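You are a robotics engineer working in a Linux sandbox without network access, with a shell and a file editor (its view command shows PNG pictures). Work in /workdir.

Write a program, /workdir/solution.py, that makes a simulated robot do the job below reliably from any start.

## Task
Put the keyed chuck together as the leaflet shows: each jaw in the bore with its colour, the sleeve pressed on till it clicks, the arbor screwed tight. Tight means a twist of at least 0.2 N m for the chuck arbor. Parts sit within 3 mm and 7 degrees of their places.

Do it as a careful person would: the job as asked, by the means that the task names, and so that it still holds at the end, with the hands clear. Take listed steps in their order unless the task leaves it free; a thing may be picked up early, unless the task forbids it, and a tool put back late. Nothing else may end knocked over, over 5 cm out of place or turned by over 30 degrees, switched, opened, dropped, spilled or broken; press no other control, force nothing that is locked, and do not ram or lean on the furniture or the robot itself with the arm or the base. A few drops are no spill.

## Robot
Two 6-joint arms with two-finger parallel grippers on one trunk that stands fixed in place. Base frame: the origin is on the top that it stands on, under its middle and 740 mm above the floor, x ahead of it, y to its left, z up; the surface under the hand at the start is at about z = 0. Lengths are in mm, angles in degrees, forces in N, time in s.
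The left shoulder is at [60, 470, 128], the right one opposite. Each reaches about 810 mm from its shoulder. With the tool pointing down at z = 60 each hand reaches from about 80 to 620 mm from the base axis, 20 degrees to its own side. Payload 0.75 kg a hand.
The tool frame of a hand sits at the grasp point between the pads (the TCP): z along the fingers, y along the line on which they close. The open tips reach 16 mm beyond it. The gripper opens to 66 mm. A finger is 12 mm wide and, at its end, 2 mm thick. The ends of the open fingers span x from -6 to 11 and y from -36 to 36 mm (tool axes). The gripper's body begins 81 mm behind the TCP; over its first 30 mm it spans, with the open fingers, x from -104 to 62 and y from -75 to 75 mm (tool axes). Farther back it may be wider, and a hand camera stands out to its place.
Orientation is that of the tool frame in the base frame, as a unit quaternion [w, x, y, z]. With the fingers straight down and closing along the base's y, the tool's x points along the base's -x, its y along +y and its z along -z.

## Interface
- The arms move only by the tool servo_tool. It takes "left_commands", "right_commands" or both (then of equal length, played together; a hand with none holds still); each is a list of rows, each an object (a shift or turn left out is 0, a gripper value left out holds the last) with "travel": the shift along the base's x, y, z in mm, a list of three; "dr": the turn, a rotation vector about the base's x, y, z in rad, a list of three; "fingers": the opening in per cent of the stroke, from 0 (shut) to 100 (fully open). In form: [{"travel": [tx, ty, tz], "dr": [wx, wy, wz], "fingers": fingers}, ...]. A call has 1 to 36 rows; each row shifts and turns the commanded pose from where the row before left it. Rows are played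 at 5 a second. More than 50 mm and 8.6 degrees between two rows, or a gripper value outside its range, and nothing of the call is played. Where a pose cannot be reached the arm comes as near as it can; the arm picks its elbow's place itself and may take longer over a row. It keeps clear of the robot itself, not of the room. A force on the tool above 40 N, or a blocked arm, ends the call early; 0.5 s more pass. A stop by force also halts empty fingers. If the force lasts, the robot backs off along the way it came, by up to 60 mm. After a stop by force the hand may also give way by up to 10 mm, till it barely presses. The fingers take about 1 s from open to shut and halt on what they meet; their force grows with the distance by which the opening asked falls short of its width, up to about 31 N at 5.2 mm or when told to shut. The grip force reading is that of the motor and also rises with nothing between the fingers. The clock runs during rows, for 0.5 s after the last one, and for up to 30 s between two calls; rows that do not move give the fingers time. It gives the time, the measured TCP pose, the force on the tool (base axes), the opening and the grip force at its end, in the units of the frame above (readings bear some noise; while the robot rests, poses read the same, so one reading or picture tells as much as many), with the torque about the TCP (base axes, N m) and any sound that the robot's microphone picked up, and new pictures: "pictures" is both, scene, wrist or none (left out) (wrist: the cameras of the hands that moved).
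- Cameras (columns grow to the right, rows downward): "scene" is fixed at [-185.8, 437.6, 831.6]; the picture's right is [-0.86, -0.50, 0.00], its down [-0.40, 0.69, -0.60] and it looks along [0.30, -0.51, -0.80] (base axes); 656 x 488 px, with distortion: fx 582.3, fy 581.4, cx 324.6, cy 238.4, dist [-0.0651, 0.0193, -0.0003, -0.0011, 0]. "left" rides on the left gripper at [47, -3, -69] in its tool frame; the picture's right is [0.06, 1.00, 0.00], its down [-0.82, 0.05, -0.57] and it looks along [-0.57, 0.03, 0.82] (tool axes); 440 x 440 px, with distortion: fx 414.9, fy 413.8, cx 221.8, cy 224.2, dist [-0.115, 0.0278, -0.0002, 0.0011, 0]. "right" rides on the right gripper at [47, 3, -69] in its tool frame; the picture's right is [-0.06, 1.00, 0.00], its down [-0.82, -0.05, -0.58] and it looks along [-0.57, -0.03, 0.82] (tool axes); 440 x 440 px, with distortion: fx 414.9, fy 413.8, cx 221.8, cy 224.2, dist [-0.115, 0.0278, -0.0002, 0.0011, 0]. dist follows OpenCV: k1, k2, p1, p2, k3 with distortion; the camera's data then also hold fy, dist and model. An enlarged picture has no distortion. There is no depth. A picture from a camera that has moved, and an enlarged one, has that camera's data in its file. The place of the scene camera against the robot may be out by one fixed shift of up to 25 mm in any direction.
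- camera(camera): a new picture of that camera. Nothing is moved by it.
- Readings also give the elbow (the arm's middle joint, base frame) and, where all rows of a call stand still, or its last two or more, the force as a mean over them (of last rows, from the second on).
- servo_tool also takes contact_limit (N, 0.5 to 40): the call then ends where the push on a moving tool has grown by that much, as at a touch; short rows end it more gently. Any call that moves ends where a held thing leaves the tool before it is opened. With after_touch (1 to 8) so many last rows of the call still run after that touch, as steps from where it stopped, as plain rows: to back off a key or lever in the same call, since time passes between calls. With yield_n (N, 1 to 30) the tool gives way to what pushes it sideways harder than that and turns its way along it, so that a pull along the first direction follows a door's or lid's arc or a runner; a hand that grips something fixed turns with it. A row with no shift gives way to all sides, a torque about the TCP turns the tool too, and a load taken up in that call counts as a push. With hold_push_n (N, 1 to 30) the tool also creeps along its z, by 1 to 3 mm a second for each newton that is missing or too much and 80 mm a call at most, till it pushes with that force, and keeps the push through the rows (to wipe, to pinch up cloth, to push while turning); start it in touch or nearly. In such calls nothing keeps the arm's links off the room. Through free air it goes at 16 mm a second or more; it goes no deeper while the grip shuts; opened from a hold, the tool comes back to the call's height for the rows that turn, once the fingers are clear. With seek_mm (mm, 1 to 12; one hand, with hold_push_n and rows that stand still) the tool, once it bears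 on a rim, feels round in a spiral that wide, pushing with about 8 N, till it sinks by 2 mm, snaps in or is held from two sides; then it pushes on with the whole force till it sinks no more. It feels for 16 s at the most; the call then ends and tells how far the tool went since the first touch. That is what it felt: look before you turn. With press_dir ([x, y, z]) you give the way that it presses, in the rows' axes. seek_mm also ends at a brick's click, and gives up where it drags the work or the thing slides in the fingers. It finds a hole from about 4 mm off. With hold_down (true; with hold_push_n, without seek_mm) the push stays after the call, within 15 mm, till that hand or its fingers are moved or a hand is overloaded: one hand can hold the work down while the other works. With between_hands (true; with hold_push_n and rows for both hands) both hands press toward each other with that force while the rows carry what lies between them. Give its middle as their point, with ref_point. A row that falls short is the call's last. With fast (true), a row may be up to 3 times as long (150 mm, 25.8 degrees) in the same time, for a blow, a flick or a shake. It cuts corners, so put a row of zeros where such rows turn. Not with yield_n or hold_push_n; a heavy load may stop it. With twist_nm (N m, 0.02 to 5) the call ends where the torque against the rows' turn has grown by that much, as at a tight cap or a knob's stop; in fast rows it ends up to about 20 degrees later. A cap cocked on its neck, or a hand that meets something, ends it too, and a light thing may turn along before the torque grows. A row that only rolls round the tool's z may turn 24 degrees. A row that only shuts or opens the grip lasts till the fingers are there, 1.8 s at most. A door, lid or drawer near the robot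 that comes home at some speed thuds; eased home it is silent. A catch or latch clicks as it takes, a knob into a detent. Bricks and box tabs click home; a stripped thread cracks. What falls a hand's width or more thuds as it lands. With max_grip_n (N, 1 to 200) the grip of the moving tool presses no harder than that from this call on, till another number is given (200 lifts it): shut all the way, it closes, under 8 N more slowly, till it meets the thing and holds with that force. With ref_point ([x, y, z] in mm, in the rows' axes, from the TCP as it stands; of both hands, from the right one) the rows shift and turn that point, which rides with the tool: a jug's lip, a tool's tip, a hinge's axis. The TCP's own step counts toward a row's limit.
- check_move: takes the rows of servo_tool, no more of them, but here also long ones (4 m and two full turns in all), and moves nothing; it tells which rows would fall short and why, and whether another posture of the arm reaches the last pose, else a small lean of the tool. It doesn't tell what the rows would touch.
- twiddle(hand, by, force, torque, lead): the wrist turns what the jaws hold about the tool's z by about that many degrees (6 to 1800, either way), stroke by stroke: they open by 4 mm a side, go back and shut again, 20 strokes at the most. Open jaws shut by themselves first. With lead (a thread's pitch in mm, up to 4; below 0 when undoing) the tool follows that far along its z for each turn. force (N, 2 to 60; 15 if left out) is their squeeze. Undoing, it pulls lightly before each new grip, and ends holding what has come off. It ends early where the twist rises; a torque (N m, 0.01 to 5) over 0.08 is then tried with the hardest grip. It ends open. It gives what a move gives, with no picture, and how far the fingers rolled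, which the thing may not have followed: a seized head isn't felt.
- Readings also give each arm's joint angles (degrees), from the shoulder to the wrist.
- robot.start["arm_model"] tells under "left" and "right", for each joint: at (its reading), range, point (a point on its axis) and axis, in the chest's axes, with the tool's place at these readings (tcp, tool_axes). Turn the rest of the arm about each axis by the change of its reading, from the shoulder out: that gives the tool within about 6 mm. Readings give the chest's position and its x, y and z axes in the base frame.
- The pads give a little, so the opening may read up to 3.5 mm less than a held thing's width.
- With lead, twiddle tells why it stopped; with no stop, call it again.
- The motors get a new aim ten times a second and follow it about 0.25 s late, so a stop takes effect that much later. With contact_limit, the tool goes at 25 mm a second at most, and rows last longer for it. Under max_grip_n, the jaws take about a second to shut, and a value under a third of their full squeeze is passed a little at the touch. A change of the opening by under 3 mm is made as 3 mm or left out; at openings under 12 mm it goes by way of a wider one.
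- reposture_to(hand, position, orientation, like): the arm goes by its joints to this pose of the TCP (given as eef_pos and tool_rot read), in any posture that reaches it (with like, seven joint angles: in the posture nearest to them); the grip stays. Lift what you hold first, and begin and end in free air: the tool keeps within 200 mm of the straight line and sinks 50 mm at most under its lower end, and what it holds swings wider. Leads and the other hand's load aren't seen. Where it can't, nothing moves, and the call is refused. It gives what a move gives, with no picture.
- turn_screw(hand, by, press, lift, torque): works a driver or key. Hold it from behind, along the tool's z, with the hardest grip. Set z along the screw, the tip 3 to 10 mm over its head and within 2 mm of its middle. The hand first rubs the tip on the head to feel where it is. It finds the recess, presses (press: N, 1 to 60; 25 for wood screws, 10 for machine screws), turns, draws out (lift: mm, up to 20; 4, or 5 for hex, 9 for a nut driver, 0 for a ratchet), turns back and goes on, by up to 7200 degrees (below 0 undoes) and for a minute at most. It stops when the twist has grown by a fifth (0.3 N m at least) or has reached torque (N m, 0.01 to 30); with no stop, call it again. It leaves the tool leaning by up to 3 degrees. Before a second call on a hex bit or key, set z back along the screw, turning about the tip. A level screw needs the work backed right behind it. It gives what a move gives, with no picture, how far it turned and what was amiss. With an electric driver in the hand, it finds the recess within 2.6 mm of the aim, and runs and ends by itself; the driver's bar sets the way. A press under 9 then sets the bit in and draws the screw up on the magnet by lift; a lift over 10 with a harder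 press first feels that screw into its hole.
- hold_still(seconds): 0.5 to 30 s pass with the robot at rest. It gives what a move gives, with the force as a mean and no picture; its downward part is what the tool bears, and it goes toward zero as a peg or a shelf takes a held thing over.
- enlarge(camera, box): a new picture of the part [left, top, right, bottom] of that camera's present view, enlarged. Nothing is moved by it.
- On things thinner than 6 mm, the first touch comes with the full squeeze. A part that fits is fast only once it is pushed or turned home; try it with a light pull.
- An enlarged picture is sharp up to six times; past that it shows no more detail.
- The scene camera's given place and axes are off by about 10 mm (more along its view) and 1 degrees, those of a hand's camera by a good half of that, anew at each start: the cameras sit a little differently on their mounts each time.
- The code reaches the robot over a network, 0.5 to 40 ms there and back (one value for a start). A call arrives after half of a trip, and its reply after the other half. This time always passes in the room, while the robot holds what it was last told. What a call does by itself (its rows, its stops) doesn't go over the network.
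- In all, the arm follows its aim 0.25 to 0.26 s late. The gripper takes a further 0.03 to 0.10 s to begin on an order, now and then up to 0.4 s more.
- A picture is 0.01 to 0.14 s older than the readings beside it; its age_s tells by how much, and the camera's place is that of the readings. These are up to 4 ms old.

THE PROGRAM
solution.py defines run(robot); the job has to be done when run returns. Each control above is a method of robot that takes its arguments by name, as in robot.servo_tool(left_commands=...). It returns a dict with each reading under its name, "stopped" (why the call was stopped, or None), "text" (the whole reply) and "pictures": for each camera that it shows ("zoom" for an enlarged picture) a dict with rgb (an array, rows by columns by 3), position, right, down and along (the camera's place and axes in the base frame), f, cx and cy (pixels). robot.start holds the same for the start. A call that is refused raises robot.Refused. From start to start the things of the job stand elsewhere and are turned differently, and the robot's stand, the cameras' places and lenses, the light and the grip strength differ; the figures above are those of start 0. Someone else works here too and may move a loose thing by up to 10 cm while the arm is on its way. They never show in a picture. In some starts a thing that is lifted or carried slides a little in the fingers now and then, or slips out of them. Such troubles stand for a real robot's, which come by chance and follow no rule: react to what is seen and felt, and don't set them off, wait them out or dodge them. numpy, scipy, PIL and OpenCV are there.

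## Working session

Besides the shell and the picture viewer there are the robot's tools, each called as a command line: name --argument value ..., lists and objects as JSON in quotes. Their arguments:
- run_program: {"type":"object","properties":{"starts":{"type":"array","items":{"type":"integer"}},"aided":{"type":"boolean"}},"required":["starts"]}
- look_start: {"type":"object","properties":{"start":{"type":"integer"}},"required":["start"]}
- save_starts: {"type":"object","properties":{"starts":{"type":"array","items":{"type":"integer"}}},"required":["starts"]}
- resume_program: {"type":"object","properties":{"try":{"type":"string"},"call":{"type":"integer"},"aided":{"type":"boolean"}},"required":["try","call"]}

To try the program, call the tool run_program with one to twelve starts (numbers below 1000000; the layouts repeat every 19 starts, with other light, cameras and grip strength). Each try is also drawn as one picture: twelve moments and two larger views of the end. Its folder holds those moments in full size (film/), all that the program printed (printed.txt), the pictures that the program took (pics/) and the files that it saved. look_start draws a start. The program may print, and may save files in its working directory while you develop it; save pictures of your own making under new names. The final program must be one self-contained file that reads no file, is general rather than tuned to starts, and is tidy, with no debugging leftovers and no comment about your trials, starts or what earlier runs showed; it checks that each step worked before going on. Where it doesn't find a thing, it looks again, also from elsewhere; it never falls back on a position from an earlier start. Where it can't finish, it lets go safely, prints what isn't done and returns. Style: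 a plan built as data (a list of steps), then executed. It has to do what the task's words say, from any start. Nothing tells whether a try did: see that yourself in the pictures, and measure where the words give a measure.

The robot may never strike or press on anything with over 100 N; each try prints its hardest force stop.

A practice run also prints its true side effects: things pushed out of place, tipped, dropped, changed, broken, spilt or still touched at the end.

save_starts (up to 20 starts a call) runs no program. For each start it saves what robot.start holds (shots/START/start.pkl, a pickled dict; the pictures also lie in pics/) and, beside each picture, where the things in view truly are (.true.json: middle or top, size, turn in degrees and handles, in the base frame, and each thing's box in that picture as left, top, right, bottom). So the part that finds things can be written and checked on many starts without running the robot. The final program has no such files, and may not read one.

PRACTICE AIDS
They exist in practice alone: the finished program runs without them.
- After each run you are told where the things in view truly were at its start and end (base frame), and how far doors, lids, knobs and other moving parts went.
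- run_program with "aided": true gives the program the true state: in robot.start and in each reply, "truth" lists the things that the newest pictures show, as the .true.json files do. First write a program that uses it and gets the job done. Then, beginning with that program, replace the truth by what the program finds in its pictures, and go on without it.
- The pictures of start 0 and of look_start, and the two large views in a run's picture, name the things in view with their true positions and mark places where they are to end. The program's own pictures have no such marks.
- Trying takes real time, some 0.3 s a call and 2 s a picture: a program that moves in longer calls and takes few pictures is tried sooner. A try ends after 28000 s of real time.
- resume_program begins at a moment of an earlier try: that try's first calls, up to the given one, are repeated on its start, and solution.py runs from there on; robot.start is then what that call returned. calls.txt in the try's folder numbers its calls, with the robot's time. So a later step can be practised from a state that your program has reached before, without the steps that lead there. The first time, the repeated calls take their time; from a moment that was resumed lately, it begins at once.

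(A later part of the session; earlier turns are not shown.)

```bash
cd /workdir; cat src/a_base.py src/b_shapes.py
```

```text
"""Assembles the keyed chuck: jaws, split nut halves, sleeve, back ring and arbor.

Poses are 4 x 4 matrices, lengths are in mm and angles in degrees unless a name says otherwise.
"""
import collections
import functools
import itertools

import cv2
import numpy as np
from scipy.optimize import least_squares
from scipy.spatial.transform import Rotation

# ---------------------------------------------------------------- rigid motions

X, Y, Z = np.eye(3)
inv = np.linalg.inv
norm = np.linalg.norm


def unit(v):
    return v / (norm(v, axis=-1, keepdims=True) + 1e-12)


def rotation(vector):
    """Rotation matrix of a rotation vector in rad."""
    return cv2.Rodrigues(np.array(vector, float))[0]


def rotvec(matrix):
    return Rotation.from_matrix(matrix[:3, :3]).as_rotvec()


def frame(rot=np.eye(3), at=(0, 0, 0)):
    pose = np.eye(4)
    pose[:3, :3], pose[:3, 3] = rot, at
    return pose


def shift(*offset):
    return frame(at=np.ravel(offset))


def turn(axis, degrees, about=(0, 0, 0)):
    rot = rotation(np.radians(degrees) * np.asarray(axis))
    return frame(rot, about - rot @ about)


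def motion(step):
    """The pose of a small step: rotation vector in rad, then shift."""
    return frame(rotation(step[:3]), step[3:6])


def step_of(pose):
    return np.r_[rotvec(pose), pose[:3, 3]]


def apply(pose, points):
    return np.asarray(points, float) @ pose[:3, :3].T + pose[:3, 3]


def angle(a, b):
    return np.degrees(np.arccos(np.clip(np.dot(unit(a), unit(b)), -1, 1)))


def heading(v):
    return np.degrees(np.arctan2(v[1], v[0]))


def wrap(degrees, period=360):
    return (degrees + period / 2) % period - period / 2


def align(a, b):
    """The smallest turn that takes direction a to direction b."""
    axis = np.cross(a, b)
    return turn(unit(axis) if norm(axis) > 1e-9 else unit(np.cross(a, (1, 2, 3))), angle(a, b))


def blend(a, b, share):
    return frame(rotation(share * rotvec(b @ inv(a))) @ a[:3, :3], a[:3, 3] + share * (b[:3, 3] - a[:3, 3]))


def gap(a, b):
    """Distance and angle between two poses."""
    return norm(a[:3, 3] - b[:3, 3]), np.degrees(norm(rotvec(a @ inv(b))))


# ---------------------------------------------------------------- shapes
# An edge is a row of six numbers: a point and the direction of the edge there.


def circle(radius, z, centre=(0, 0), span=360, pitch=2.2):
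    count = max(12, int(np.radians(span) * radius / pitch))
    a = np.radians((np.arange(count) + .5) / count * span - span / 2)
    return np.c_[centre[0] + radius * np.cos(a), centre[1] + radius * np.sin(a), 0 * a + z, -np.sin(a), np.cos(a), 0 * a]


def line(a, b, pitch=2.2):
    a, b = np.array(a, float), np.array(b, float)
    count = max(2, int(norm(b - a) / pitch))
    return np.c_[a + (np.arange(count)[:, None] + .5) / count * (b - a), np.tile(unit(b - a), (count, 1))]


def polygon(corners, pitch=2.2):
    return np.vstack([line(corners[i - 1], corners[i], pitch) for i in range(len(corners))])


def rectangle(x0, x1, y0, y1, z, pitch=2.2):
    return polygon([(x0, y0, z), (x1, y0, z), (x1, y1, z), (x0, y1, z)], pitch)


def lattice(*ranges):
    return np.stack(np.meshgrid(*ranges, indexing='ij'), -1).reshape(-1, len(ranges))


def rings(*spots, span=360, pitch=3):
    """Points on circles given as (radius, z)."""
    return np.vstack([circle(r, z, span=span, pitch=pitch)[:, :3] for r, z in spots])


def placed(pose, edges):
    return np.c_[apply(pose, edges[:, :3]), edges[:, 3:] @ pose[:3, :3].T]


class Lathe:
    """A solid turned about z from a closed (radius, z) profile; with `cut`, only its part at x > cut."""

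    def __init__(self, profile, cut=None):
        self.profile, self.cut = np.array(profile, float), cut
        self.low = np.array([0, self.profile[:, 1].min()]) - 12
        mask = np.zeros(np.int32((self.profile.max(0) + 12 - self.low) * 10)[::-1], np.uint8)
        for side in (1, -1):
            cv2.fillPoly(mask, [np.int32(np.round((self.profile * (side, 1) - self.low) * 10))], 1)
        self.field = (cv2.distanceTransform(1 - mask, cv2.DIST_L2, 5) - cv2.distanceTransform(mask, cv2.DIST_L2, 5)) / 10

    def distance(self, p):
        r, z = (np.hypot(p[..., 0], p[..., 1]) - self.low[0]) * 10 + .5, (p[..., 2] - self.low[1]) * 10 + .5
        i, j = np.clip(z, 0, len(self.field) - 1), np.minimum(r, self.field.shape[1] - 1)
        d, beyond = self.field[i.astype(int), j.astype(int)], np.hypot(z - i, r - j) / 10
        d = np.where(beyond > 0, np.maximum(d, beyond + 12), d)
        return d if self.cut is None else np.maximum(d, self.cut - p[..., 0])

    def points(self):
        rim = np.vstack([line((*a, 0), (*b, 0), 4)[:, :2] for a, b in zip(self.profile, np.roll(self.profile, 1, 0)) if a[0] + b[0]])
        spots = [spot for spot in np.r_[self.profile, rim[::2]] if spot[0] > 0]
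        return rings(*spots, span=360 if self.cut is None else 184, pitch=4)


class Block:
    def __init__(self, x0, x1, y0, y1, z0, z1):
        self.low, self.high = np.array([x0, y0, z0], float), np.array([x1, y1, z1], float)

    def distance(self, p):
        d = np.maximum(self.low - p, p - self.high)
        return norm(np.maximum(d, 0), axis=-1) + np.minimum(d.max(-1), 0)

    def points(self, pitch=18):
        points = lattice(*(np.linspace(a, b, 2 + int((b - a) / pitch)) for a, b in zip(self.low, self.high)))
        return points[self.distance(points) > -.01]


class Wedge:
    """A convex solid from faces given as (outward normal, point)."""

    def __init__(self, faces):
        self.normals = unit(np.array([normal for normal, _ in faces], float))
        self.levels = (self.normals * [point for _, point in faces]).sum(1)

    def distance(self, p):
        return (p @ self.normals.T - self.levels).max(-1)


class Shape:
    """Edges to be matched in pictures, round walls that give outlines, and solids that hide and collide.

    `skin` lists points by their paint; `grain` holds edges that are there in kind but not in a known place.
    """

    def __init__(self, curves, walls, solids, middle, reach, skin=None, grain=()):
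        self.curves, self.grain = np.vstack([np.zeros((0, 6)), *curves]), np.vstack([np.zeros((0, 6)), *grain])
        self.walls, self.solids, self.skin = walls, solids, skin or {}
        self.middle, self.reach = np.array(middle, float), reach
        self.round = isinstance(solids[0], Lathe) and solids[0].cut is None and len(solids) == 1

    def points(self):
        return np.vstack([solid.points() for solid in self.solids])

    def distance(self, points):
        return np.min([solid.distance(points) for solid in self.solids], axis=0)

    def edges(self, eye):
        found = [self.curves]
        for r0, z0, r1, z1 in self.walls:
            facing = (r0 + (r1 - r0) / (z1 - z0) * (eye[2] - z0)) / (np.hypot(*eye[:2]) + 1e-9)
            for side in (1, -1) if abs(facing) < 1 else ():
                a = np.arctan2(eye[1], eye[0]) + side * np.arccos(facing)
                c, s = np.cos(a), np.sin(a)
                if self.solids[0].cut is None or c > .03:
                    found.append(line((r0 * c, r0 * s, z0), (r1 * c, r1 * s, z1), 1.4))
        return np.vstack(found)

    def hides(self, points, eye):
        """Which of the points (own frame) cannot be seen from the eye."""
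        way = unit(eye - points)
        along = ((self.middle - points) * way).sum(1)
        half = np.sqrt(np.maximum(self.reach ** 2 - norm(self.middle - points, axis=1) ** 2 + along ** 2, 0))
        t, end = np.maximum(along - half, .4), np.minimum(along + half, norm(eye - points, axis=1))
        hidden = np.zeros(len(points), bool)
        live = np.flatnonzero((half > 0) & (t < end))
        while len(live):
            d = self.distance(points[live] + way[live] * t[live, None])
            hidden[live[d < -.25]] = True
            t[live] += np.maximum(d + .25, np.maximum(.5, t[live] / 25))
            live = live[(d >= -.25) & (t[live] < end[live])]
        return hidden


# The chuck body's frame: the origin on the table under its axis, the red bore towards +y.
STAND_TOP, COLLAR, SHOULDER, SPIGOT = 18.0, 60.9, 95.4, 100.15
BORE_RADIUS, BORE_LEAN, DOT_RADIUS = 13.9, 13.0, 39.8
BORES = {'red': 90, 'yellow': 210, 'blue': 330}


def body_shape():
    curves = [rectangle(-55, 55, -50, 50, STAND_TOP, 4), circle(24.8, COLLAR), circle(27.95, 55.6), circle(27.95, 52.9, pitch=4),
              circle(12.15, SHOULDER), circle(8, SPIGOT, pitch=1.6), circle(5.2, SPIGOT, pitch=1.2)]
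    skin = {}
    for colour, azimuth in BORES.items():
        marks = [circle(5.6, STAND_TOP, (DOT_RADIUS, 0), pitch=1.2), rectangle(20.14, 24.66, -3.26, 3.26, COLLAR, 1.2),
                 circle(5.05, COLLAR, (BORE_RADIUS, 0))]
        curves += [placed(turn(Z, azimuth), mark) for mark in marks]
        skin[colour] = apply(turn(Z, azimuth), rings((3, STAND_TOP)) + X * DOT_RADIUS)
    profile = [(0, 17), (25.35, 17), (25.35, 43.6), (20, 43.6), (20, 52.9), (27.95, 52.9), (27.95, 55.6), (24.8, 55.6),
               (24.8, COLLAR), (7.7, COLLAR), (12.15, 78.9), (12.15, SHOULDER), (8, SHOULDER), (8, SPIGOT), (0, SPIGOT)]
    walls = [(12.15, 78.9, 12.15, SHOULDER), (7.7, COLLAR, 12.15, 78.9), (25.35, STAND_TOP, 25.35, 43.6)]
    solids = [Lathe(profile), Block(-55, 55, -50, 50, 0, STAND_TOP), Block(-4, 4, -33, -24, 26, 35)]
    return Shape(curves, walls, solids, (0, 0, 25), 80, skin)


def jaw_shape(colour):
    curves = [circle(4.2, 54, pitch=.9), circle(4.5, 38.7, pitch=1.4)]
    walls = [(4.5, 38.7, 4.5, 53.6), (4.35, 12, 4.35, 38.7), (1.8, 1, 4.35, 9)]
    solid = Lathe([(0, 0), (1.5, 0), (4.4, 9), (4.4, 38.7), (4.5, 38.7), (4.5, 53.6), (4.2, 54), (0, 54)])
    skin = {colour: rings((2, 54), (4.5, 51), (4.5, 47), (4.5, 42)), 'grey': rings((4.4, 34), (4.4, 28))}
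    return Shape(curves, walls, [solid], (0, 0, 27), 28, skin)


def half_shape():
    profile, span = [(19.4, 0), (24.5, 0), (24.5, 8.3), (23.6, 10), (21.9, 10)], 176.8
    curves = [circle(r, z, span=span, pitch=pitch) for (r, z), pitch in zip(profile, (1.8, 1.8, 2.5, 3.5, 1.8))]
    curves += [placed(turn(Z, side * span / 2), polygon([(r, 0, z) for r, z in profile], 1)) for side in (1, -1)]
    skin = {'yellow': rings((22.7, 10), (22, 0), (24.5, 4), (20.6, 4.8), span=170, pitch=4)}
    return Shape(curves, [(24.5, 0, 24.5, 8.3)], [Lathe(profile, .6)], (12.5, 0, 5), 28, skin)


def sleeve_shape():
    curves = [circle(27.2, 37.9, pitch=3), circle(26.25, 39, pitch=3), circle(12.4, 39, pitch=1.5), circle(27.2, 0, pitch=6),
              circle(24.9, 0, pitch=6)]
    solid = Lathe([(24.9, 0), (27.3, 0), (27.3, 37.9), (26.25, 39), (12.4, 39), (12.4, 36), (24.9, 36)])
    skin = {'grey': rings((16, 39), (23, 39), pitch=8), 'dark': rings((27.3, 12), (27.3, 26), pitch=10)}
    return Shape(curves, [(27.4, 5, 27.4, 37)], [solid], (0, 0, 19.5), 34, skin)


def ring_shape():
    curves = [circle(16, 4.6, pitch=1.5), circle(16, .4, pitch=1.5), circle(9.1, 5), circle(8.3, 4.2), circle(9.1, 0), circle(8.3, .8)]
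    solid = Lathe([(9.1, 0), (15.6, 0), (16, .4), (16, 4.6), (15.6, 5), (9.1, 5), (8.3, 4.2), (8.3, .8)])
    return Shape(curves, [(16, .4, 16, 4.6)], [solid], (0, 0, 2.5), 17, {'yellow': rings((12.5, 5), (12.5, 0), (16, 2.5), pitch=4)})


def arbor_shape():
    curves = [circle(13, 14, pitch=1.6), circle(13, 30, pitch=1.6), circle(5.6, 66, pitch=1.2), circle(4.3, 0, pitch=1.6),
              circle(6, 30)]
    walls = [(4.8, 1, 4.8, 14), (13, 14, 13, 30), (6, 30, 6, 65.5)]
    solid = Lathe([(0, 0), (4, 0), (4.8, 1), (4.8, 14), (13, 14), (13, 30), (6, 30), (6, 65.5), (5.5, 66), (0, 66)])
    grain = [line(point, point + 12 * Z, 3) for point in rings((13, 16), pitch=4)]
    skin = {'grey': rings((13, 18), (13, 26), (6, 40), (6, 58), (9.5, 30), pitch=6)}
    return Shape(curves, walls, [solid], (0, 0, 33), 35, skin, grain)


def board_shape(fitting, holes, peg=()):
    x0, x1, y0, y1, _, top = fitting
    curves = [rectangle(-95, 95, -95, 87, 9, 6), rectangle(-95, 95, 87, 95, 25, 6), rectangle(x0, x1, y0, y1, top, 4)]
    solids = [Block(-95, 95, -95, 95, 0, 9), Block(-95, 95, 87, 95, 0, 25), Block(*fitting), *peg]
    return Shape(curves + [circle(5.2, top, hole) for hole in holes], [], solids, (0, 0, 9), 140)


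def finger_corners(width, depth, side):
    """The four corners of a finger's cross-section at a depth behind its tip."""
    inner, outer = width / 2 + .07 * depth, width / 2 + min(.25 + .376 * depth, 24)
    return np.array([(x, side * y, TIP - depth) for x in (-5.2 - .287 * depth, 5.2 + .228 * depth) for y in (inner, outer)])


def fingers_shape(width):
    curves, solids = [], []
    for side in (1, -1):
        near, middle, far = (finger_corners(width, depth, side) for depth in (0, 30, 50))
        curves += [line(near[0], near[2], .8), line(near[0], far[0], 1.5), line(near[3], middle[3], 1.5)]
        solids.append(Wedge([(Z, near[0]), (-Z, -70 * Z), ((-1, 0, .287), near[0] - .3 * X), ((1, 0, .228), near[2] + .3 * X),
                             ((0, -side, -.07), near[0] - .3 * side * Y), ((0, side, .376), near[1] + .8 * side * Y)]))
    return Shape(curves, [], solids, (0, 0, 0), 95)


@functools.cache
def hand_points(width):
    """Points on the fingers, and on the bulk behind them, in the grip's frame."""
    fingers = []
    for side, depth in itertools.product((1, -1), (0, 3, 6, 10, 14, 19, 25, 32, 40, 50, 62, 75)):
        corners = finger_corners(width, depth, side) + np.outer([0, 1, 0, 1], side * Y) * max(0, 1.5 - depth / 4)
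        fingers += [corners[:2] + share * (corners[2:] - corners[:2]) for share in np.linspace(0, 1, 3 + depth // 16)]
    bulk = [Block(-32, 30, -77, 77, -112, -72), Block(30, 66, -14, 14, -95, -62), Block(-110, -32, -30, 30, -150, -98),
            Block(-38, 38, -38, 38, -230, -112)]
    return np.vstack(fingers), np.vstack([block.points(24) for block in bulk])


TIP = 16
BODY, HALF, SLEEVE, RING, ARBOR = body_shape(), half_shape(), sleeve_shape(), ring_shape(), arbor_shape()
JAW_BOARD = board_shape((-70, 70, 30, 60, 0, 31), [])
SLEEVE_BOARD = board_shape((-5, 25, 30, 60, 0, 25), [(10, 45)], [Block(40, 56, -48, -32, 0, 16.5), Block(43, 53, -45, -35, 0, 22)])
```

```bash
cd /workdir; cat src/c_vision.py src/d_model.py
```

```text
# ---------------------------------------------------------------- pictures


def sample(image, uv):
    uv = np.asarray(uv, np.float32)
    flat = uv.reshape(-1, uv.shape[-2], 2)
    out = cv2.remap(image, flat[..., 0], flat[..., 1], cv2.INTER_LINEAR, borderMode=cv2.BORDER_REPLICATE)
    return out.reshape(uv.shape[:-1] + image.shape[2:])


def ramp(value, low, high):
    return np.clip((value - low) / (high - low), 0, 1)


def facing(tone, blur):
    """For eight directions, how clearly an edge lies across it within about `blur` pixels."""
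    tone = cv2.GaussianBlur(tone, (0, 0), max(.5, blur / 4))
    gx, gy = (cv2.Sobel(tone, -1, *order) / 8 for order in ((1, 0), (0, 1)))
    xx, xy, yy = (gx * gx).sum(2), (gx * gy).sum(2), (gy * gy).sum(2)
    slopes = [np.sqrt(np.abs(xx * c * c + 2 * xy * c * s + yy * s * s))
              for c, s in np.float32([(np.cos(a), np.sin(a)) for a in np.arange(8) * np.pi / 8])]
    disc, maps = cv2.getStructuringElement(cv2.MORPH_ELLIPSE, (2 * int(blur / 2) + 1,) * 2), []
    for k, across in enumerate(slopes):
        clear = np.clip((across - 1.5 * slopes[k - 4] - .004) / (across + .02), 0, 1)
        maps.append(cv2.GaussianBlur(cv2.dilate(clear, disc), (0, 0), max(.4, blur / 3)))
    return np.array(maps) - .7 * np.mean(maps, 0)


def direction_bins(normal):
    return np.int32(np.round(np.arctan2(normal[..., 1], normal[..., 0]) / (np.pi / 8))) % 8


class View:
    """One picture with its lens, the camera's pose, and the (shape, pose) pairs that the hand puts in front of it."""

    def __init__(self, picture, pose):
        self.rgb, self.pose, self.covers = np.asarray(picture['rgb']), pose, []
        self.size = np.array(self.rgb.shape[1::-1])
        self.focal = np.array([picture['f'], picture.get('fy', picture['f'])])
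        self.centre = np.array([picture['cx'], picture['cy']])
        self.dist = np.array(picture.get('dist', [0] * 5), float)
        self.tone = cv2.GaussianBlur(np.log(self.rgb.astype(np.float32) + 25), (0, 0), .7)

    def paints(self):
        """For each paint, how much each pixel looks like it (0 to 1)."""
        red, green, blue = self.tone.transpose(2, 0, 1)
        warm, gold = red - green, green - blue
        plain = (np.abs(warm) < .12) & (np.abs(gold + .03) < .14) & (self.rgb.max(2) < 245) & (green > 4.5)
        warm, gold = (chroma - np.float32(np.median(np.r_[chroma[plain], np.zeros(2000)])) for chroma in (warm, gold))
        return {'red': ramp(warm - np.abs(gold), .1, .28), 'yellow': ramp(gold - 1.2 * np.abs(warm - .05), .28, .48),
                'blue': ramp(-warm - gold, .2, .36) * ramp(blue, 4.4, 4.7), 'grey': ramp(np.abs(warm + gold - .05), .38, .24),
                'dark': ramp(green, 4.9, 4.5)}

    def facing(self):
        return facing(self.tone, 3)

    def project(self, points):
        points = (points - self.pose[:3, 3]) @ self.pose[:3, :3]
        x = np.clip(points[..., :2] / np.maximum(points[..., 2:], 1), -1.5, 1.5)
        k1, k2, p1, p2, _ = self.dist
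        a, b = x[..., :1], x[..., 1:]
        r2 = a * a + b * b
        x = x * (1 + k1 * r2 + k2 * r2 ** 2) + np.concatenate(
            [2 * p1 * a * b + p2 * (r2 + 2 * a * a), p1 * (r2 + 2 * b * b) + 2 * p2 * a * b], -1)
        return x * self.focal + self.centre

    def ray(self, uv):
        x = cv2.undistortPoints(np.reshape((uv - self.centre) / self.focal, (1, 1, 2)), np.eye(3), self.dist)
        return self.pose[:3, :3] @ unit(np.r_[x.ravel(), 1])

    def at_height(self, uv, z):
        way = self.ray(uv)
        return self.pose[:3, 3] + way * (z - self.pose[2, 3]) / min(way[2], -.05)

    def blobs(self, paint, least, most):
        count, _, stats, centres = cv2.connectedComponentsWithStats(np.uint8(self.paints[paint] > .5))
        return [centres[k] for k in range(1, count) if least <= stats[k, cv2.CC_STAT_AREA] <= most]

    def holds(self, uv, margin=3):
        return ((uv > margin) & (uv < self.size - 1 - margin)).all(-1)

    def shows(self, points, covers):
        seen = self.holds(self.project(points)) & (points[:, 2] > -3)
        for shape, pose in [*covers, *self.covers]:
            back = inv(pose)
            seen[seen] = ~shape.hides(apply(back, points[seen]), apply(back, self.pose[:3, 3]))
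        return seen

    def outline(self, shape, pose, covers=()):
        """The shape's edges that this picture should show; covers are (shape, pose) pairs that may hide it."""
        edges = shape.edges(apply(inv(pose), self.pose[:3, 3]))
        return edges[self.shows(apply(pose, edges[:, :3]), [(shape, pose), *covers])]

    def normals(self, edges, pose):
        edges = placed(pose, edges)
        uv = self.project(edges[:, :3])
        along = unit(self.project(edges[:, :3] + .01 * edges[:, 3:]) - uv)
        return uv, np.c_[-along[:, 1], along[:, 0]]

    def nearest_edges(self, uv, normal, reach):
        """Offset along each normal to the likeliest edge within reach pixels, and that edge's contrast."""
        steps = np.arange(-reach - 1, reach + 1.01, .5)
        grid = uv[:, None] + normal[:, None] * steps[:, None]
        along = np.c_[normal[:, 1], -normal[:, 0]][:, None]
        tone = sum(sample(self.tone, grid + k * along) for k in (-2, -1, 0, 1, 2)) / 5
        slope = norm(tone[:, 2:] - tone[:, :-2], axis=2)
        a, b, c, steps = slope[:, :-2], slope[:, 1:-1], slope[:, 2:], steps[2:-2]
        merit = np.sqrt(np.minimum(b, .4)) * (b >= a) * (b >= c) * np.exp(-1.5 * (steps / reach) ** 2)
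        best = np.arange(len(uv)), merit.argmax(1)
        fine = .25 * (a[best] - c[best]) / np.minimum(a[best] - 2 * b[best] + c[best], -1e-6)
        return steps[best[1]] + np.clip(fine, -.5, .5), b[best] * (merit[best] > 0)

    def pull(self, edges, pose, reach):
        """Normal equations for the step (in the shape's frame) that lays its edges on the picture's."""
        if len(edges) < 4:
            return np.zeros((6, 6)), np.zeros(6)
        uv, normal = self.normals(edges, pose)
        offset, contrast = self.nearest_edges(uv, normal, reach)
        points = apply(pose, edges[:, :3])
        slope = np.stack([((self.project(points + .01 * axis) - uv) * normal).sum(1) / .01 for axis in pose[:3, :3].T], 1)
        jacobian = np.c_[np.cross(edges[:, :3], slope), slope]
        weight = ramp(contrast, .02, .06) / (1 + (3 * offset / reach) ** 2) / reach ** 2
        return jacobian.T * weight @ jacobian, jacobian.T * weight @ offset

    def slide(self, shape, pose, pixels, covers=(), scales=(1,)):
        """The pose, shifted across and along the view, whose edges fit best."""
        edges, eye = self.outline(shape, pose, covers), self.pose[:3, 3]
        maps = np.pad(self.facing, ((0, 0), (pixels,) * 2, (pixels,) * 2))
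        sight, best = apply(pose, shape.middle) - eye, (0, pose)
        for scale in scales:
            trial = shift(sight * (scale - 1)) @ pose
            uv, normal = self.normals(edges, trial)
            inside = self.holds(uv, 0)
            score = np.zeros((2 * pixels + 1,) * 2, np.float32)
            for (u, v), k in zip(np.int32(uv[inside] + .5), direction_bins(normal[inside])):
                score += maps[k, v:v + 2 * pixels + 1, u:u + 2 * pixels + 1]
            if score.max() > best[0]:
                move = np.array(np.unravel_index(score.argmax(), score.shape))[::-1] - pixels
                way, level = self.ray(self.project(eye + sight) + move), self.pose[:3, 2]
                best = score.max(), shift((way * (sight @ level) / (way @ level) - sight) * scale) @ trial
        return best[1]

    def agreement(self, edges, pose):
        """For each edge, how well the picture shows it just there and in that direction (0 to 1)."""
        if not len(edges):
            return np.zeros(0)
        uv, normal = self.normals(edges, pose)
        offset, contrast = self.nearest_edges(uv, normal, 3)
        there, along = uv + normal * offset[:, None], np.c_[normal[:, 1], -normal[:, 0]]
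        across, lengthwise = (norm(sample(self.tone, there + way) - sample(self.tone, there - way), axis=1) for way in (normal, along))
        return ramp(contrast, .02, .05) * np.exp(-(offset / 1.4) ** 2) * ramp(lengthwise / (across + 1e-6), 1, .4)

    def painted(self, shape, pose, covers=()):
        """For each visible point of the skin, how well it has its paint (0 to 1)."""
        marks = [np.zeros(0)]
        for paint, points in shape.skin.items():
            points = apply(pose, points)
            points = points[self.shows(points, [(shape, pose), *covers])]
            if len(points):
                marks.append(sample(self.paints[paint], self.project(points)))
        return np.concatenate(marks)


Match = collections.namedtuple('Match', 'pose share paint count information')


def stiffness(shape, pose, spread, axes=np.eye(3)):
    """The weight matrix of a doubt (degrees, mm; one or three of each, along the axes) about a shape's middle."""
    carry = np.kron(np.eye(2), axes.T @ pose[:3, :3]) @ np.block([[np.eye(3), np.zeros((3, 3))], [np.cross(shape.middle, np.eye(3)), np.eye(3)]])
    return carry.T / np.r_[np.radians(spread[0]) * np.ones(3), spread[1] * np.ones(3)] ** 2 @ carry


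def fit(views, shape, pose, spread, covers=(), reaches=(8, 5, 3, 2), axes=np.eye(3), slop=(.15, .5), guess=None):
    """Lays a shape's edges on those of the pictures, each of which may be off by the slop.

    The Match tells the share of the visible edges and of the paint that the pictures bear out.
    """
    prior, tie, believed = stiffness(shape, pose, spread, axes), stiffness(shape, pose, slop), pose
    pose, own = pose if guess is None else guess, np.zeros((len(views), 6))
    for i, reach in enumerate(reaches):
        if i % 2 == 0:
            outlines = [view.outline(shape, pose, covers) for view in views]
        for _ in range(3):
            terms = [view.pull(edges, pose @ motion(step), reach) for view, edges, step in zip(views, outlines, own)]
            terms = [(h, g + h @ step, inv(h + tie)) for (h, g), step in zip(terms, own)]
            common = np.linalg.solve(prior + sum(tie @ soft @ h for h, _, soft in terms),
                                     sum(tie @ soft @ g for _, g, soft in terms) - prior @ step_of(inv(believed) @ pose))
            pose, own = pose @ motion(common), [soft @ (g - h @ common) for h, g, soft in terms]
    marks = np.concatenate([view.agreement(edges, pose @ motion(step)) for view, edges, step in zip(views, outlines, own)])
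    paint = np.concatenate([view.painted(shape, pose @ motion(step), covers) for view, step in zip(views, own)])
    return Match(pose, marks.sum() / (len(marks) + 4), (paint.sum() + .5) / (len(paint) + 1), len(marks), sum(h for h, _, _ in terms))


class Chart:
    """The edges and paints of several pictures from above, drawn level by level on a grid over the table."""
    BORDER, LEVEL = 50, 3

    def __init__(self, views, box, cell=1.25):
        self.views, self.cell, self.levels = views, cell, {}
        self.grid = np.stack(np.meshgrid(np.arange(box[0], box[1], cell), np.arange(box[2], box[3], cell)), -1)
        self.clear = []
        for view in views:
            pixels = lattice(*[np.arange(2, view.size[0], 8)] * 2)[:, ::-1]
            far = view.pose[:3, 3] + 150 * unit(np.c_[(pixels - view.centre) / view.focal, np.ones(len(pixels))]) @ view.pose[:3, :3].T
            hidden = np.zeros(len(far), bool)
            for shape, pose in view.covers:
                hidden |= shape.hides(apply(inv(pose), far), apply(inv(pose), view.pose[:3, 3]))
            hidden = cv2.dilate(np.float32(hidden).reshape(int(np.sqrt(len(far))), -1), np.ones((3, 3)))
            self.clear.append(cv2.resize(1 - hidden, tuple(view.size)))

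    def level(self, index):
        if index not in self.levels:
            points = np.dstack([self.grid, np.full(self.grid.shape[:2], index * self.LEVEL)])
            total, count = 0, 0
            for view, clear in zip(self.views, self.clear):
                uv = view.project(points)
                seen = sample(clear, uv) * view.holds(uv)
                maps = [*facing(sample(view.tone, uv), 2), *(sample(paint, uv) for paint in view.paints.values())]
                total, count = total + np.array(maps) * seen, count + seen
            self.levels[index] = np.pad(np.float32(total / (count + .25)), ((0, 0), (self.BORDER,) * 2, (self.BORDER,) * 2))
        return self.levels[index]

    def score(self, shape, pose, covers=()):
        """How well the shape fits at each cell, with its middle there and its turn and height as in the pose."""
        pose = shift(*-apply(pose, shape.middle)[:2], 0) @ pose
        eye, (rows, columns) = apply(inv(pose), 350 * Z), self.grid.shape[:2]
        edges = np.vstack([shape.edges(eye), shape.grain])
        edges = placed(pose, edges[~shape.hides(edges[:, :3], eye)])
        edges = edges[np.abs(edges[:, 5]) < .85]
        edges = edges[::1 + len(edges) // 110]
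        layers = [(edges[:, :3], direction_bins(np.c_[-edges[:, 4], edges[:, 3]]), 1 / (len(edges) + 15))]
        for paint, points in shape.skin.items():
            points = apply(pose, points[~shape.hides(points, eye)])
            weight = (.15 if paint in ('grey', 'dark') else .5) / (len(points) + 1)
            layers.append((points, [8 + list(self.views[0].paints).index(paint)] * len(points), weight))
        score = np.zeros((rows, columns), np.float32)
        for points, channels, weight in layers:
            part = np.zeros_like(score)
            for (u, v, k), channel in zip(np.int32(np.round(points / (self.cell, self.cell, self.LEVEL))), channels):
                part += self.level(k)[channel, self.BORDER + v:, self.BORDER + u:][:rows, :columns]
            score += weight * part
        return score

    def peaks(self, shape, poses, count, allowed=True):
        """The best places for a shape that may lie in any of the poses, shifted over the table."""
        found = []
        for pose in poses:
            score = self.score(shape, pose) * allowed
            for _ in range(2):
                row, column = np.unravel_index(score.argmax(), score.shape)
                found.append((score[row, column], shift(*self.grid[row, column] - apply(pose, shape.middle)[:2], 0) @ pose))
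                cv2.circle(score, (int(column), int(row)), int(15 / self.cell), 0, -1)
        found.sort(key=lambda entry: -entry[0])
        kept, places = [], []
        for score, pose in found:
            place = apply(pose, shape.middle)[:2]
            if sum(norm(place - other) < 20 for other in places) < count // 3 and len(kept) < count:
                kept.append(pose)
                places.append(place)
        return kept


# ---------------------------------------------------------------- the arms' kinematics and their calibration

SIDES = {'left': 1, 'right': -1}
UPPER_ARM, FOREARM, HAND = np.array([60., 0, 300]), 300., 199.7
JOINT_LOW, JOINT_HIGH = np.array([-30, -95, 8, -100, 15, -168]), np.array([74.5, 66, 160, 100, 123, 168])
MASSES = [(1, 1., (15, 0, 190)), (2, .5, (0, 0, 100)), (2, .5, (0, 0, 260)), (4, .4, (0, 0, 40)), (5, .7, (-10, 0, 110))]


def shoulder(side):
    return np.array([60., 470 * side, 128])


def chain(side, q):
    """The tool pose at these joint angles, with each joint's frame and axis."""
    axes = [-side * Z, Y, Y, -side * Z, Y, -side * Z]
    links = [shoulder(side), (0, 0, 0), UPPER_ARM, Z * FOREARM, (0, 0, 0), (0, 0, 0)]
    frames, pose = [], np.eye(4)
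    for axis, link, value in zip(axes, links, q):
        pose = pose @ frame(rotation(np.radians(value) * axis), link)
        frames.append(pose)
    return pose @ shift(Z * HAND), np.array(frames), np.array([f[:3, :3] @ axis for f, axis in zip(frames, axes)])


def joints_for(side, poses):
    """Joint angles for one tool pose or a stack of them; NaN where the wrist cannot get there."""
    wrist = poses[..., :3, 3] - HAND * poses[..., :3, 2] - shoulder(side)
    swing, span, upper = np.arctan2(wrist[..., 1], wrist[..., 0]), norm(wrist, axis=-1), norm(UPPER_ARM)
    lean = np.arccos(wrist[..., 2] / span)
    with np.errstate(invalid='ignore'):
        first = lean - np.arccos((upper ** 2 + span ** 2 - FOREARM ** 2) / (2 * upper * span)) - np.arctan2(*UPPER_ARM[::2])
        second = lean + np.arccos((FOREARM ** 2 + span ** 2 - upper ** 2) / (2 * FOREARM * span))
    c, s, cf, sf = np.cos(swing), np.sin(swing), np.cos(second), np.sin(second)
    forearm = np.stack([np.stack(row, -1) for row in ((c * cf, s * cf, -sf), (-s, c, 0 * c), (c * sf, s * sf, cf))], -2)
    m = forearm @ poses[..., :3, :3]
    twist, roll = np.arctan2(m[..., 1, 2], m[..., 0, 2]), np.arctan2(m[..., 2, 1], -m[..., 2, 0])
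    return np.degrees(np.stack([-side * swing, first, second - first, -side * twist, np.arccos(m[..., 2, 2]), -side * roll], -1))


def joint_margin(q):
    return np.nan_to_num(np.minimum(q - JOINT_LOW, JOINT_HIGH - q).min(-1), nan=-99)


def twists(pose, axes, points):
    """Steps of a pose, in its own frame, per degree about each of the axes."""
    return np.radians(np.c_[axes @ pose[:3, :3], np.cross(axes, pose[:3, 3] - points) @ pose[:3, :3]]).T


class ArmModel:
    """Where an arm's camera truly is for given joint readings.

    Its 30 numbers, six of each: joint offsets, joint gains, sag per N m, the base's error and the camera mount's error.
    """
    SPREAD = np.array([[3] * 6, [.6] * 6, [.01, .1, .15, .6, .5, .3], [.2, .2, .2, 1.5, 1.5, 1.5], [.6, .6, .6, 5, 5, 5]]).ravel()
    MIDDLE, SCALE = np.array([62, 10, 90, 20, 88, 20]), np.r_[[np.radians(1)] * 3, 1, 1, 1]

    def __init__(self, side, mount):
        self.side, self.mount, self.errors = side, mount, np.zeros((5, 6))

    def causes(self, q):
        _, frames, axes = chain(self.side, q)
        load = np.zeros(6)
        for link, mass, place in MASSES:
            levers = apply(frames[link], place) - frames[:link + 1, :3, 3]
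            load[:link + 1] += (np.cross(levers, -Z * mass * 9.81e-3) * axes[:link + 1]).sum(1)
        return np.array([np.ones(6), np.radians(q - self.MIDDLE), load - (0, 7, 4.8, 0, 0, 0)])

    def base(self):
        return shift(shoulder(self.side)) @ motion(self.errors[3] * self.SCALE) @ shift(-shoulder(self.side))

    def lens(self):
        return self.mount @ motion(self.errors[4] * self.SCALE)

    def camera(self, q, slopes=False):
        causes = self.causes(q)
        tool, frames, axes = chain(self.side, q + (causes * self.errors[:3]).sum(0))
        camera = tool @ self.lens()
        if not slopes:
            return self.base() @ camera
        joints, slide = twists(camera, axes, frames[:, :3, 3]), np.r_[np.zeros((3, 3)), camera[:3, :3].T]
        return self.base() @ camera, np.hstack(
            [*(joints * cause for cause in causes), twists(camera, np.eye(3), shoulder(self.side)), slide, np.diag(self.SCALE)])

    def readings(self, camera, exact=True):
        """The joint readings that put the camera at a pose; for a stack of poses, to within half a degree."""
        true = joints_for(self.side, inv(self.base()) @ camera @ inv(self.lens()))
        q = true - self.errors[0] - self.errors[1] * np.radians(true - self.MIDDLE)
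        return true - (self.causes(q) * self.errors[:3]).sum(0) if exact and np.isfinite(q).all() else q


class Calibration:
    """Fits both arms' models, and the places of things that stand flat on the table, to all sightings of them."""
    JITTER = np.r_[[np.radians(.12)] * 3, .3, .3, .3]

    def __init__(self, models):
        self.models, self.places, self.sightings = models, [], []

    def new_place(self, pose):
        self.places.append(np.array([*pose[:2, 3], heading(pose[:3, 0])]))
        return len(self.places) - 1

    def pose(self, place):
        x, y, yaw = self.places[place]
        return shift(x, y, 0) @ turn(Z, yaw)

    def add(self, hand, q, place, seen, information):
        rot, at = seen[:3, :3], seen[:3, 3]
        carry = np.block([[rot, np.zeros((3, 3))], [np.cross(at, rot.T).T, rot]])
        doubt = carry @ inv(information / 6 + 1e-6 * np.eye(6)) @ carry.T + np.diag(self.JITTER ** 2)
        self.sightings.append((hand, q, place, seen, np.linalg.cholesky(inv(doubt)).T))
        self.solve()

    def misfit(self, sighting):
        hand, q, place, seen, weight = sighting
        camera, slopes = self.models[hand].camera(q, True)
        pose = self.pose(place)
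        moves = np.c_[np.r_[np.zeros((3, 2)), camera[:2, :3].T], twists(camera, Z[None], pose[:3, 3])]
        return weight @ step_of(inv(camera) @ pose @ inv(seen)), -weight @ slopes, weight @ moves

    def solve(self):
        hands = list(self.models)
        for _ in range(3):
            state = np.concatenate([self.models[hand].errors.ravel() for hand in hands] + self.places)
            prior = np.r_[np.tile(ArmModel.SPREAD, 2) ** -2., np.zeros(3 * len(self.places))]
            normal, push = np.diag(prior + 1e-6), -prior * state
            for sighting in self.sightings:
                error, by_arm, by_place = self.misfit(sighting)
                index = np.r_[30 * hands.index(sighting[0]) + np.arange(30), 60 + 3 * sighting[2] + np.arange(3)]
                slopes = np.c_[by_arm, by_place]
                trust = 1 / np.sqrt(1 + error @ error / 16)
                normal[np.ix_(index, index)] += trust * slopes.T @ slopes
                push[index] -= trust * slopes.T @ error
            state = state + np.linalg.solve(normal, push)
            for i, hand in enumerate(hands):
                self.models[hand].errors = state[30 * i:30 * i + 30].reshape(5, 6)
            self.places = list(state[60:].reshape(-1, 3))
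```

```bash
cd /workdir; cat src/e_find.py src/f_hand.py
```

```text
# ---------------------------------------------------------------- finding things in pictures


def quality(match):
    return match.share * (.55 + .45 * match.paint)


def find_fingers(pictures, mount, width):
    """The camera's pose in the frame of the grip, from pictures that all show the same empty fingers."""
    view = View({**pictures[0], 'rgb': np.max([picture['rgb'] for picture in pictures], 0)}, mount)
    fingers = fingers_shape(width)
    pose = view.slide(fingers, np.eye(4), 110, scales=np.arange(.7, 1.35, .012))
    match = fit([view], fingers, shift(pose[:3, 3]), (.7, 8), reaches=(8, 6, 4, 3, 2, 2), slop=(.001, .001))
    return inv(match.pose) @ mount, match.share


def find_body(view, covers=lambda pose: ()):
    """The chuck body, from any two of the coloured marks on its stand and collar."""
    marks = [(colour, apply(turn(Z, azimuth), radius * X), view.at_height(blob, z) - z * Z)
             for colour, azimuth in BORES.items() for radius, z in ((DOT_RADIUS, STAND_TOP), (22.4, COLLAR))
             for blob in view.blobs(colour, 15, 2500)]
    guesses = []
    for (one, a, seen_a), (other, b, seen_b) in itertools.combinations(marks, 2):
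        if one != other and abs(norm(seen_a - seen_b) / norm(a - b) - 1) < .17:
            middle = (seen_a + seen_b) / 2
            middle += (middle + 30 * Z - view.pose[:3, 3]) * (norm(a - b) / norm(seen_a - seen_b) - 1)
            pose = shift(middle) @ turn(Z, heading(seen_b - seen_a) - heading(b - a)) @ shift(-(a + b) / 2)
            guesses.append(fit([view], BODY, pose, (5, 12), covers(pose), (8, 5)))
    guesses = [fit([view], BODY, guess.pose, (5, 12), covers(guess.pose), (10, 7, 5, 3, 2, 2))
               for guess in sorted(guesses, key=quality)[-3:]]
    return max(guesses, key=quality, default=None)


def find_board(views, shape, box, covers):
    poses = Chart(views, box, 3).peaks(shape, [turn(Z, yaw) for yaw in range(0, 360, 3)], 9)
    return max((fit(views, shape, pose, ((1, 1, 3), 5), covers, slop=(.7, 3)) for pose in poses), key=quality)


def resting(shape, up, floor=0):
    """The pose in which the shape's own direction `up` points up and its lowest point is on the floor."""
    pose = align(unit(np.array(up, float)), Z)
    return shift(0, 0, floor - apply(pose, shape.points)[:, 2].min()) @ pose


def leaning(tilt, azimuth=0):
    return apply(turn(Z, azimuth) @ turn(Y, tilt), Z)


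def ways_to_lie(shape, rests, step):
    """All poses to be searched: each (up, floor) at each turn about the vertical."""
    return [turn(Z, yaw) @ resting(shape, up, floor) for up, floor in rests
            for yaw in range(0, 1 if shape.round and abs(up[2]) > .999 else 360, step)]


def find_part(views, chart, shape, poses, covers, allowed=True):
    """Matches for a part at different places, the best first."""
    rough = [fit(views, shape, pose, (12, 5), covers, (5, 3)) for pose in chart.peaks(shape, poses, 24, allowed)]
    matches = []
    for match in sorted(rough, key=quality, reverse=True):
        middle = apply(match.pose, shape.middle)
        if sum(norm(apply(other.pose, shape.middle) - middle) < 20 for other in matches) < 2 and len(matches) < 8:
            matches.append(fit(views, shape, match.pose, (12, 5), covers, (4, 3, 2, 2)))
    matches.sort(key=quality, reverse=True)
    middles = [apply(match.pose, shape.middle) for match in matches]
    return [match for i, match in enumerate(matches) if all(norm(middles[i] - other) > 20 for other in middles[:i])]


def lying(*tilts):
    return [(leaning(tilt), floor) for tilt in tilts for floor in (0, 9)]


RESTS = {
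    'jaw': lying(0, 90) + [(leaning(tilt), 0) for tilt in (78, 102)],
    'half': lying(0, 180, 90, 270) + [(leaning(tilt, azimuth), 0) for tilt in (20, 38, 160) for azimuth in range(0, 360, 60)],
    'sleeve': lying(0, 90, 180) + [(leaning(16), 0)],
    'ring': lying(0) + [(Z, 17), (leaning(18), 0)],
    'arbor': lying(0, 30, 60, 79, 90, 104),
}


# ---------------------------------------------------------------- one arm with its gripper and camera

STROKE = 66
DOWN = frame(np.diag([-1., 1, -1]))


class Trouble(Exception):
    """Something did not go as planned; the step is taken up again from what is seen."""


def read_pose(reply, name):
    w, x, y, z = reply[name + '_tool_rot']
    return frame(Rotation.from_quat([x, y, z, w]).as_matrix(), reply[name + '_eef_pos'])


def camera_pose(picture):
    axes = np.array([picture['right'], picture['down'], picture['along']]).T
    return frame(Rotation.from_matrix(axes).as_matrix(), picture['position'])


class Hand:
    """Works in true poses of the grip, whose frame is tied to the fingertips as the camera sees them.

    Each joint trails its command by the friction band; `slack` is how far it trails now.
    """
    SPRINGS = np.radians([80, 80, 80, 10, 10, 10])

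    def __init__(self, robot, name):
        self.robot, self.name, self.side = robot, name, SIDES[name]
        mount = inv(read_pose(robot.start, name)) @ camera_pose(robot.start['pictures'][name])
        self.model, self.eye = ArmModel(self.side, mount), mount
        self.slack, self.held, self.hold, self.heard = np.zeros(6), None, None, ''
        self.read(robot.start)

    def read(self, reply):
        self.q = joints_for(self.side, read_pose(reply, self.name))
        self.width, self.reply = reply[self.name + '_width'], reply

    @property
    def pose(self):
        return self.pose_at(self.q)

    def pose_at(self, q):
        return self.model.camera(q) @ inv(self.eye)

    def joints(self, pose):
        return self.model.readings(pose @ self.eye, exact=pose.ndim == 2)

    def band(self, q):
        return np.array([.1, .55 + .042 * self.model.causes(q)[2, 1], .22, .1, .12, .1])

    def slopes(self, point):
        """Turn (rad) and shift of a point of the grip, per degree of each joint."""
        _, frames, axes = chain(self.side, self.q)
        return twists(shift(apply(self.pose, point)), axes, frames[:, :3, 3])

    def send(self, commands, pause=0, fingers=None, **options):
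        """Plays joint commands as rows; tells whether all of them were played."""
        rows, last = [], chain(self.side, self.q + self.slack)[0]
        for command in commands:
            pose = chain(self.side, command)[0]
            distance, degrees = gap(pose, last)
            count = 1 + int(max(distance / 49, degrees / 8.4))
            rows += count * [{'travel': ((pose - last)[:3, 3] / count).tolist(), 'dr': (rotvec(pose @ inv(last)) / count).tolist()}]
            last = pose
        rows += pause * [{'travel': [0, 0, 0]}]
        if fingers is not None:
            rows[:1] = [{**(rows[0] if rows else {}), 'fingers': float(np.clip(100 * fingers / STROKE, 0, 100))}]
        aim = commands[-1] if len(commands) else self.q + self.slack
        for first in range(0, len(rows), 36):
            self.read(self.robot.servo_tool(**{self.name + '_commands': rows[first:first + 36]}, pictures='none', **options))
            self.heard += self.reply['text'].lower()
            if self.reply['stopped'] or 'out of reach' in self.reply['text']:
                self.slack = np.zeros(6)
                return False
        self.slack = aim - self.q
        return True

    def play(self, path, pace=35, touching=False, push=None, **options):
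        """Follows joint waypoints at `pace` mm a row, allowing for friction. Unless `touching`, the way is to be free.

        `push` is a (force, point of the grip) that builds up on the way.
        """
        steps, start = [self.q], self.q
        if not np.isfinite(path).all():
            raise Trouble('a pose is out of reach')
        for goal in path:
            distance, degrees = gap(chain(self.side, steps[-1])[0], chain(self.side, goal)[0])
            count = 1 + int(max(distance, degrees * 5, np.abs(goal - steps[-1]).max() * 5) / pace)
            steps += list(np.linspace(steps[-1], goal, count + 1)[1:])
        band, slack, turned, commands = self.band(steps[-1]), self.slack, self.q, []
        load = 0 if push is None else np.degrees(self.slopes(push[1])[3:].T @ push[0]) / 1000 / self.SPRINGS
        for i, q in enumerate(steps[1:], 1):
            moving = np.abs(q - turned) > .04
            slack, turned = np.where(moving, np.sign(q - turned) * band, np.clip(slack, -band, band)), np.where(moving, q, turned)
            commands.append(q + slack + load * i / (len(steps) - 1))
        whole = self.send(commands, **options)
        if not touching:
            if not whole:
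                raise Trouble('the %s arm was stopped: %s' % (self.name, self.reply['stopped'] or 'out of reach'))
            self.slack = np.where(np.abs(self.q - start) > 1, slack, np.clip(self.slack, -band, band))
        return whole

    def straight(self, *poses, step=8):
        """Joint waypoints along straight lines from here through the poses."""
        path, last = [], self.pose
        for pose in poses:
            count = 1 + int(max(gap(pose, last)) / step)
            path += [self.joints(blend(last, pose, k / count)) for k in range(1, count + 1)]
            last = pose
        return path

    def miss(self, pose, point):
        return apply(pose, point) - apply(self.pose, point)

    def settle(self, pose, point=(0, 0, 10), within=.6, tries=7, weights=(1, 1, 1)):
        """Nudges the joints till a point of the grip is where the pose puts it; returns how far off it stays."""
        scale = np.r_[np.degrees([.6] * 3), 2.5 * np.array(weights)]
        for left in range(tries, -1, -1):
            miss, twist = self.miss(pose, point), rotvec(pose @ inv(self.pose))
            if not left or norm(miss * weights) < within * (1 if left > 2 else 1.4) and np.degrees(norm(twist)) < 1.2:
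                return norm(miss * weights)
            slopes = scale[:, None] * self.slopes(point)
            step = np.linalg.solve(slopes.T @ slopes + np.diag([1, 4, 2, 1, 1, .1]), slopes.T @ (scale * np.r_[twist, miss]))
            self.play([self.q + step])

    def spread(self, width):
        self.send([], fingers=width, max_grip_n=200)

    def squeeze(self, force):
        self.send([], fingers=0, max_grip_n=force)

    def look(self):
        picture = self.robot.camera(camera=self.name)['pictures'][self.name]
        view = View(picture, None)
        view.hand, view.picture, view.width = self, picture, self.width
        view.q = joints_for(self.side, camera_pose(picture) @ inv(self.model.mount))
        view.load = self.held and (self.held.shape, self.hold)
        return self.place_view(view)

    def place_view(self, view):
        """Sets a view's pose and covers by what is now known of the arm."""
        view.grip = self.pose_at(view.q)
        view.pose, view.covers = view.grip @ self.eye, [(fingers_shape(view.width), view.grip)]
        return view
```

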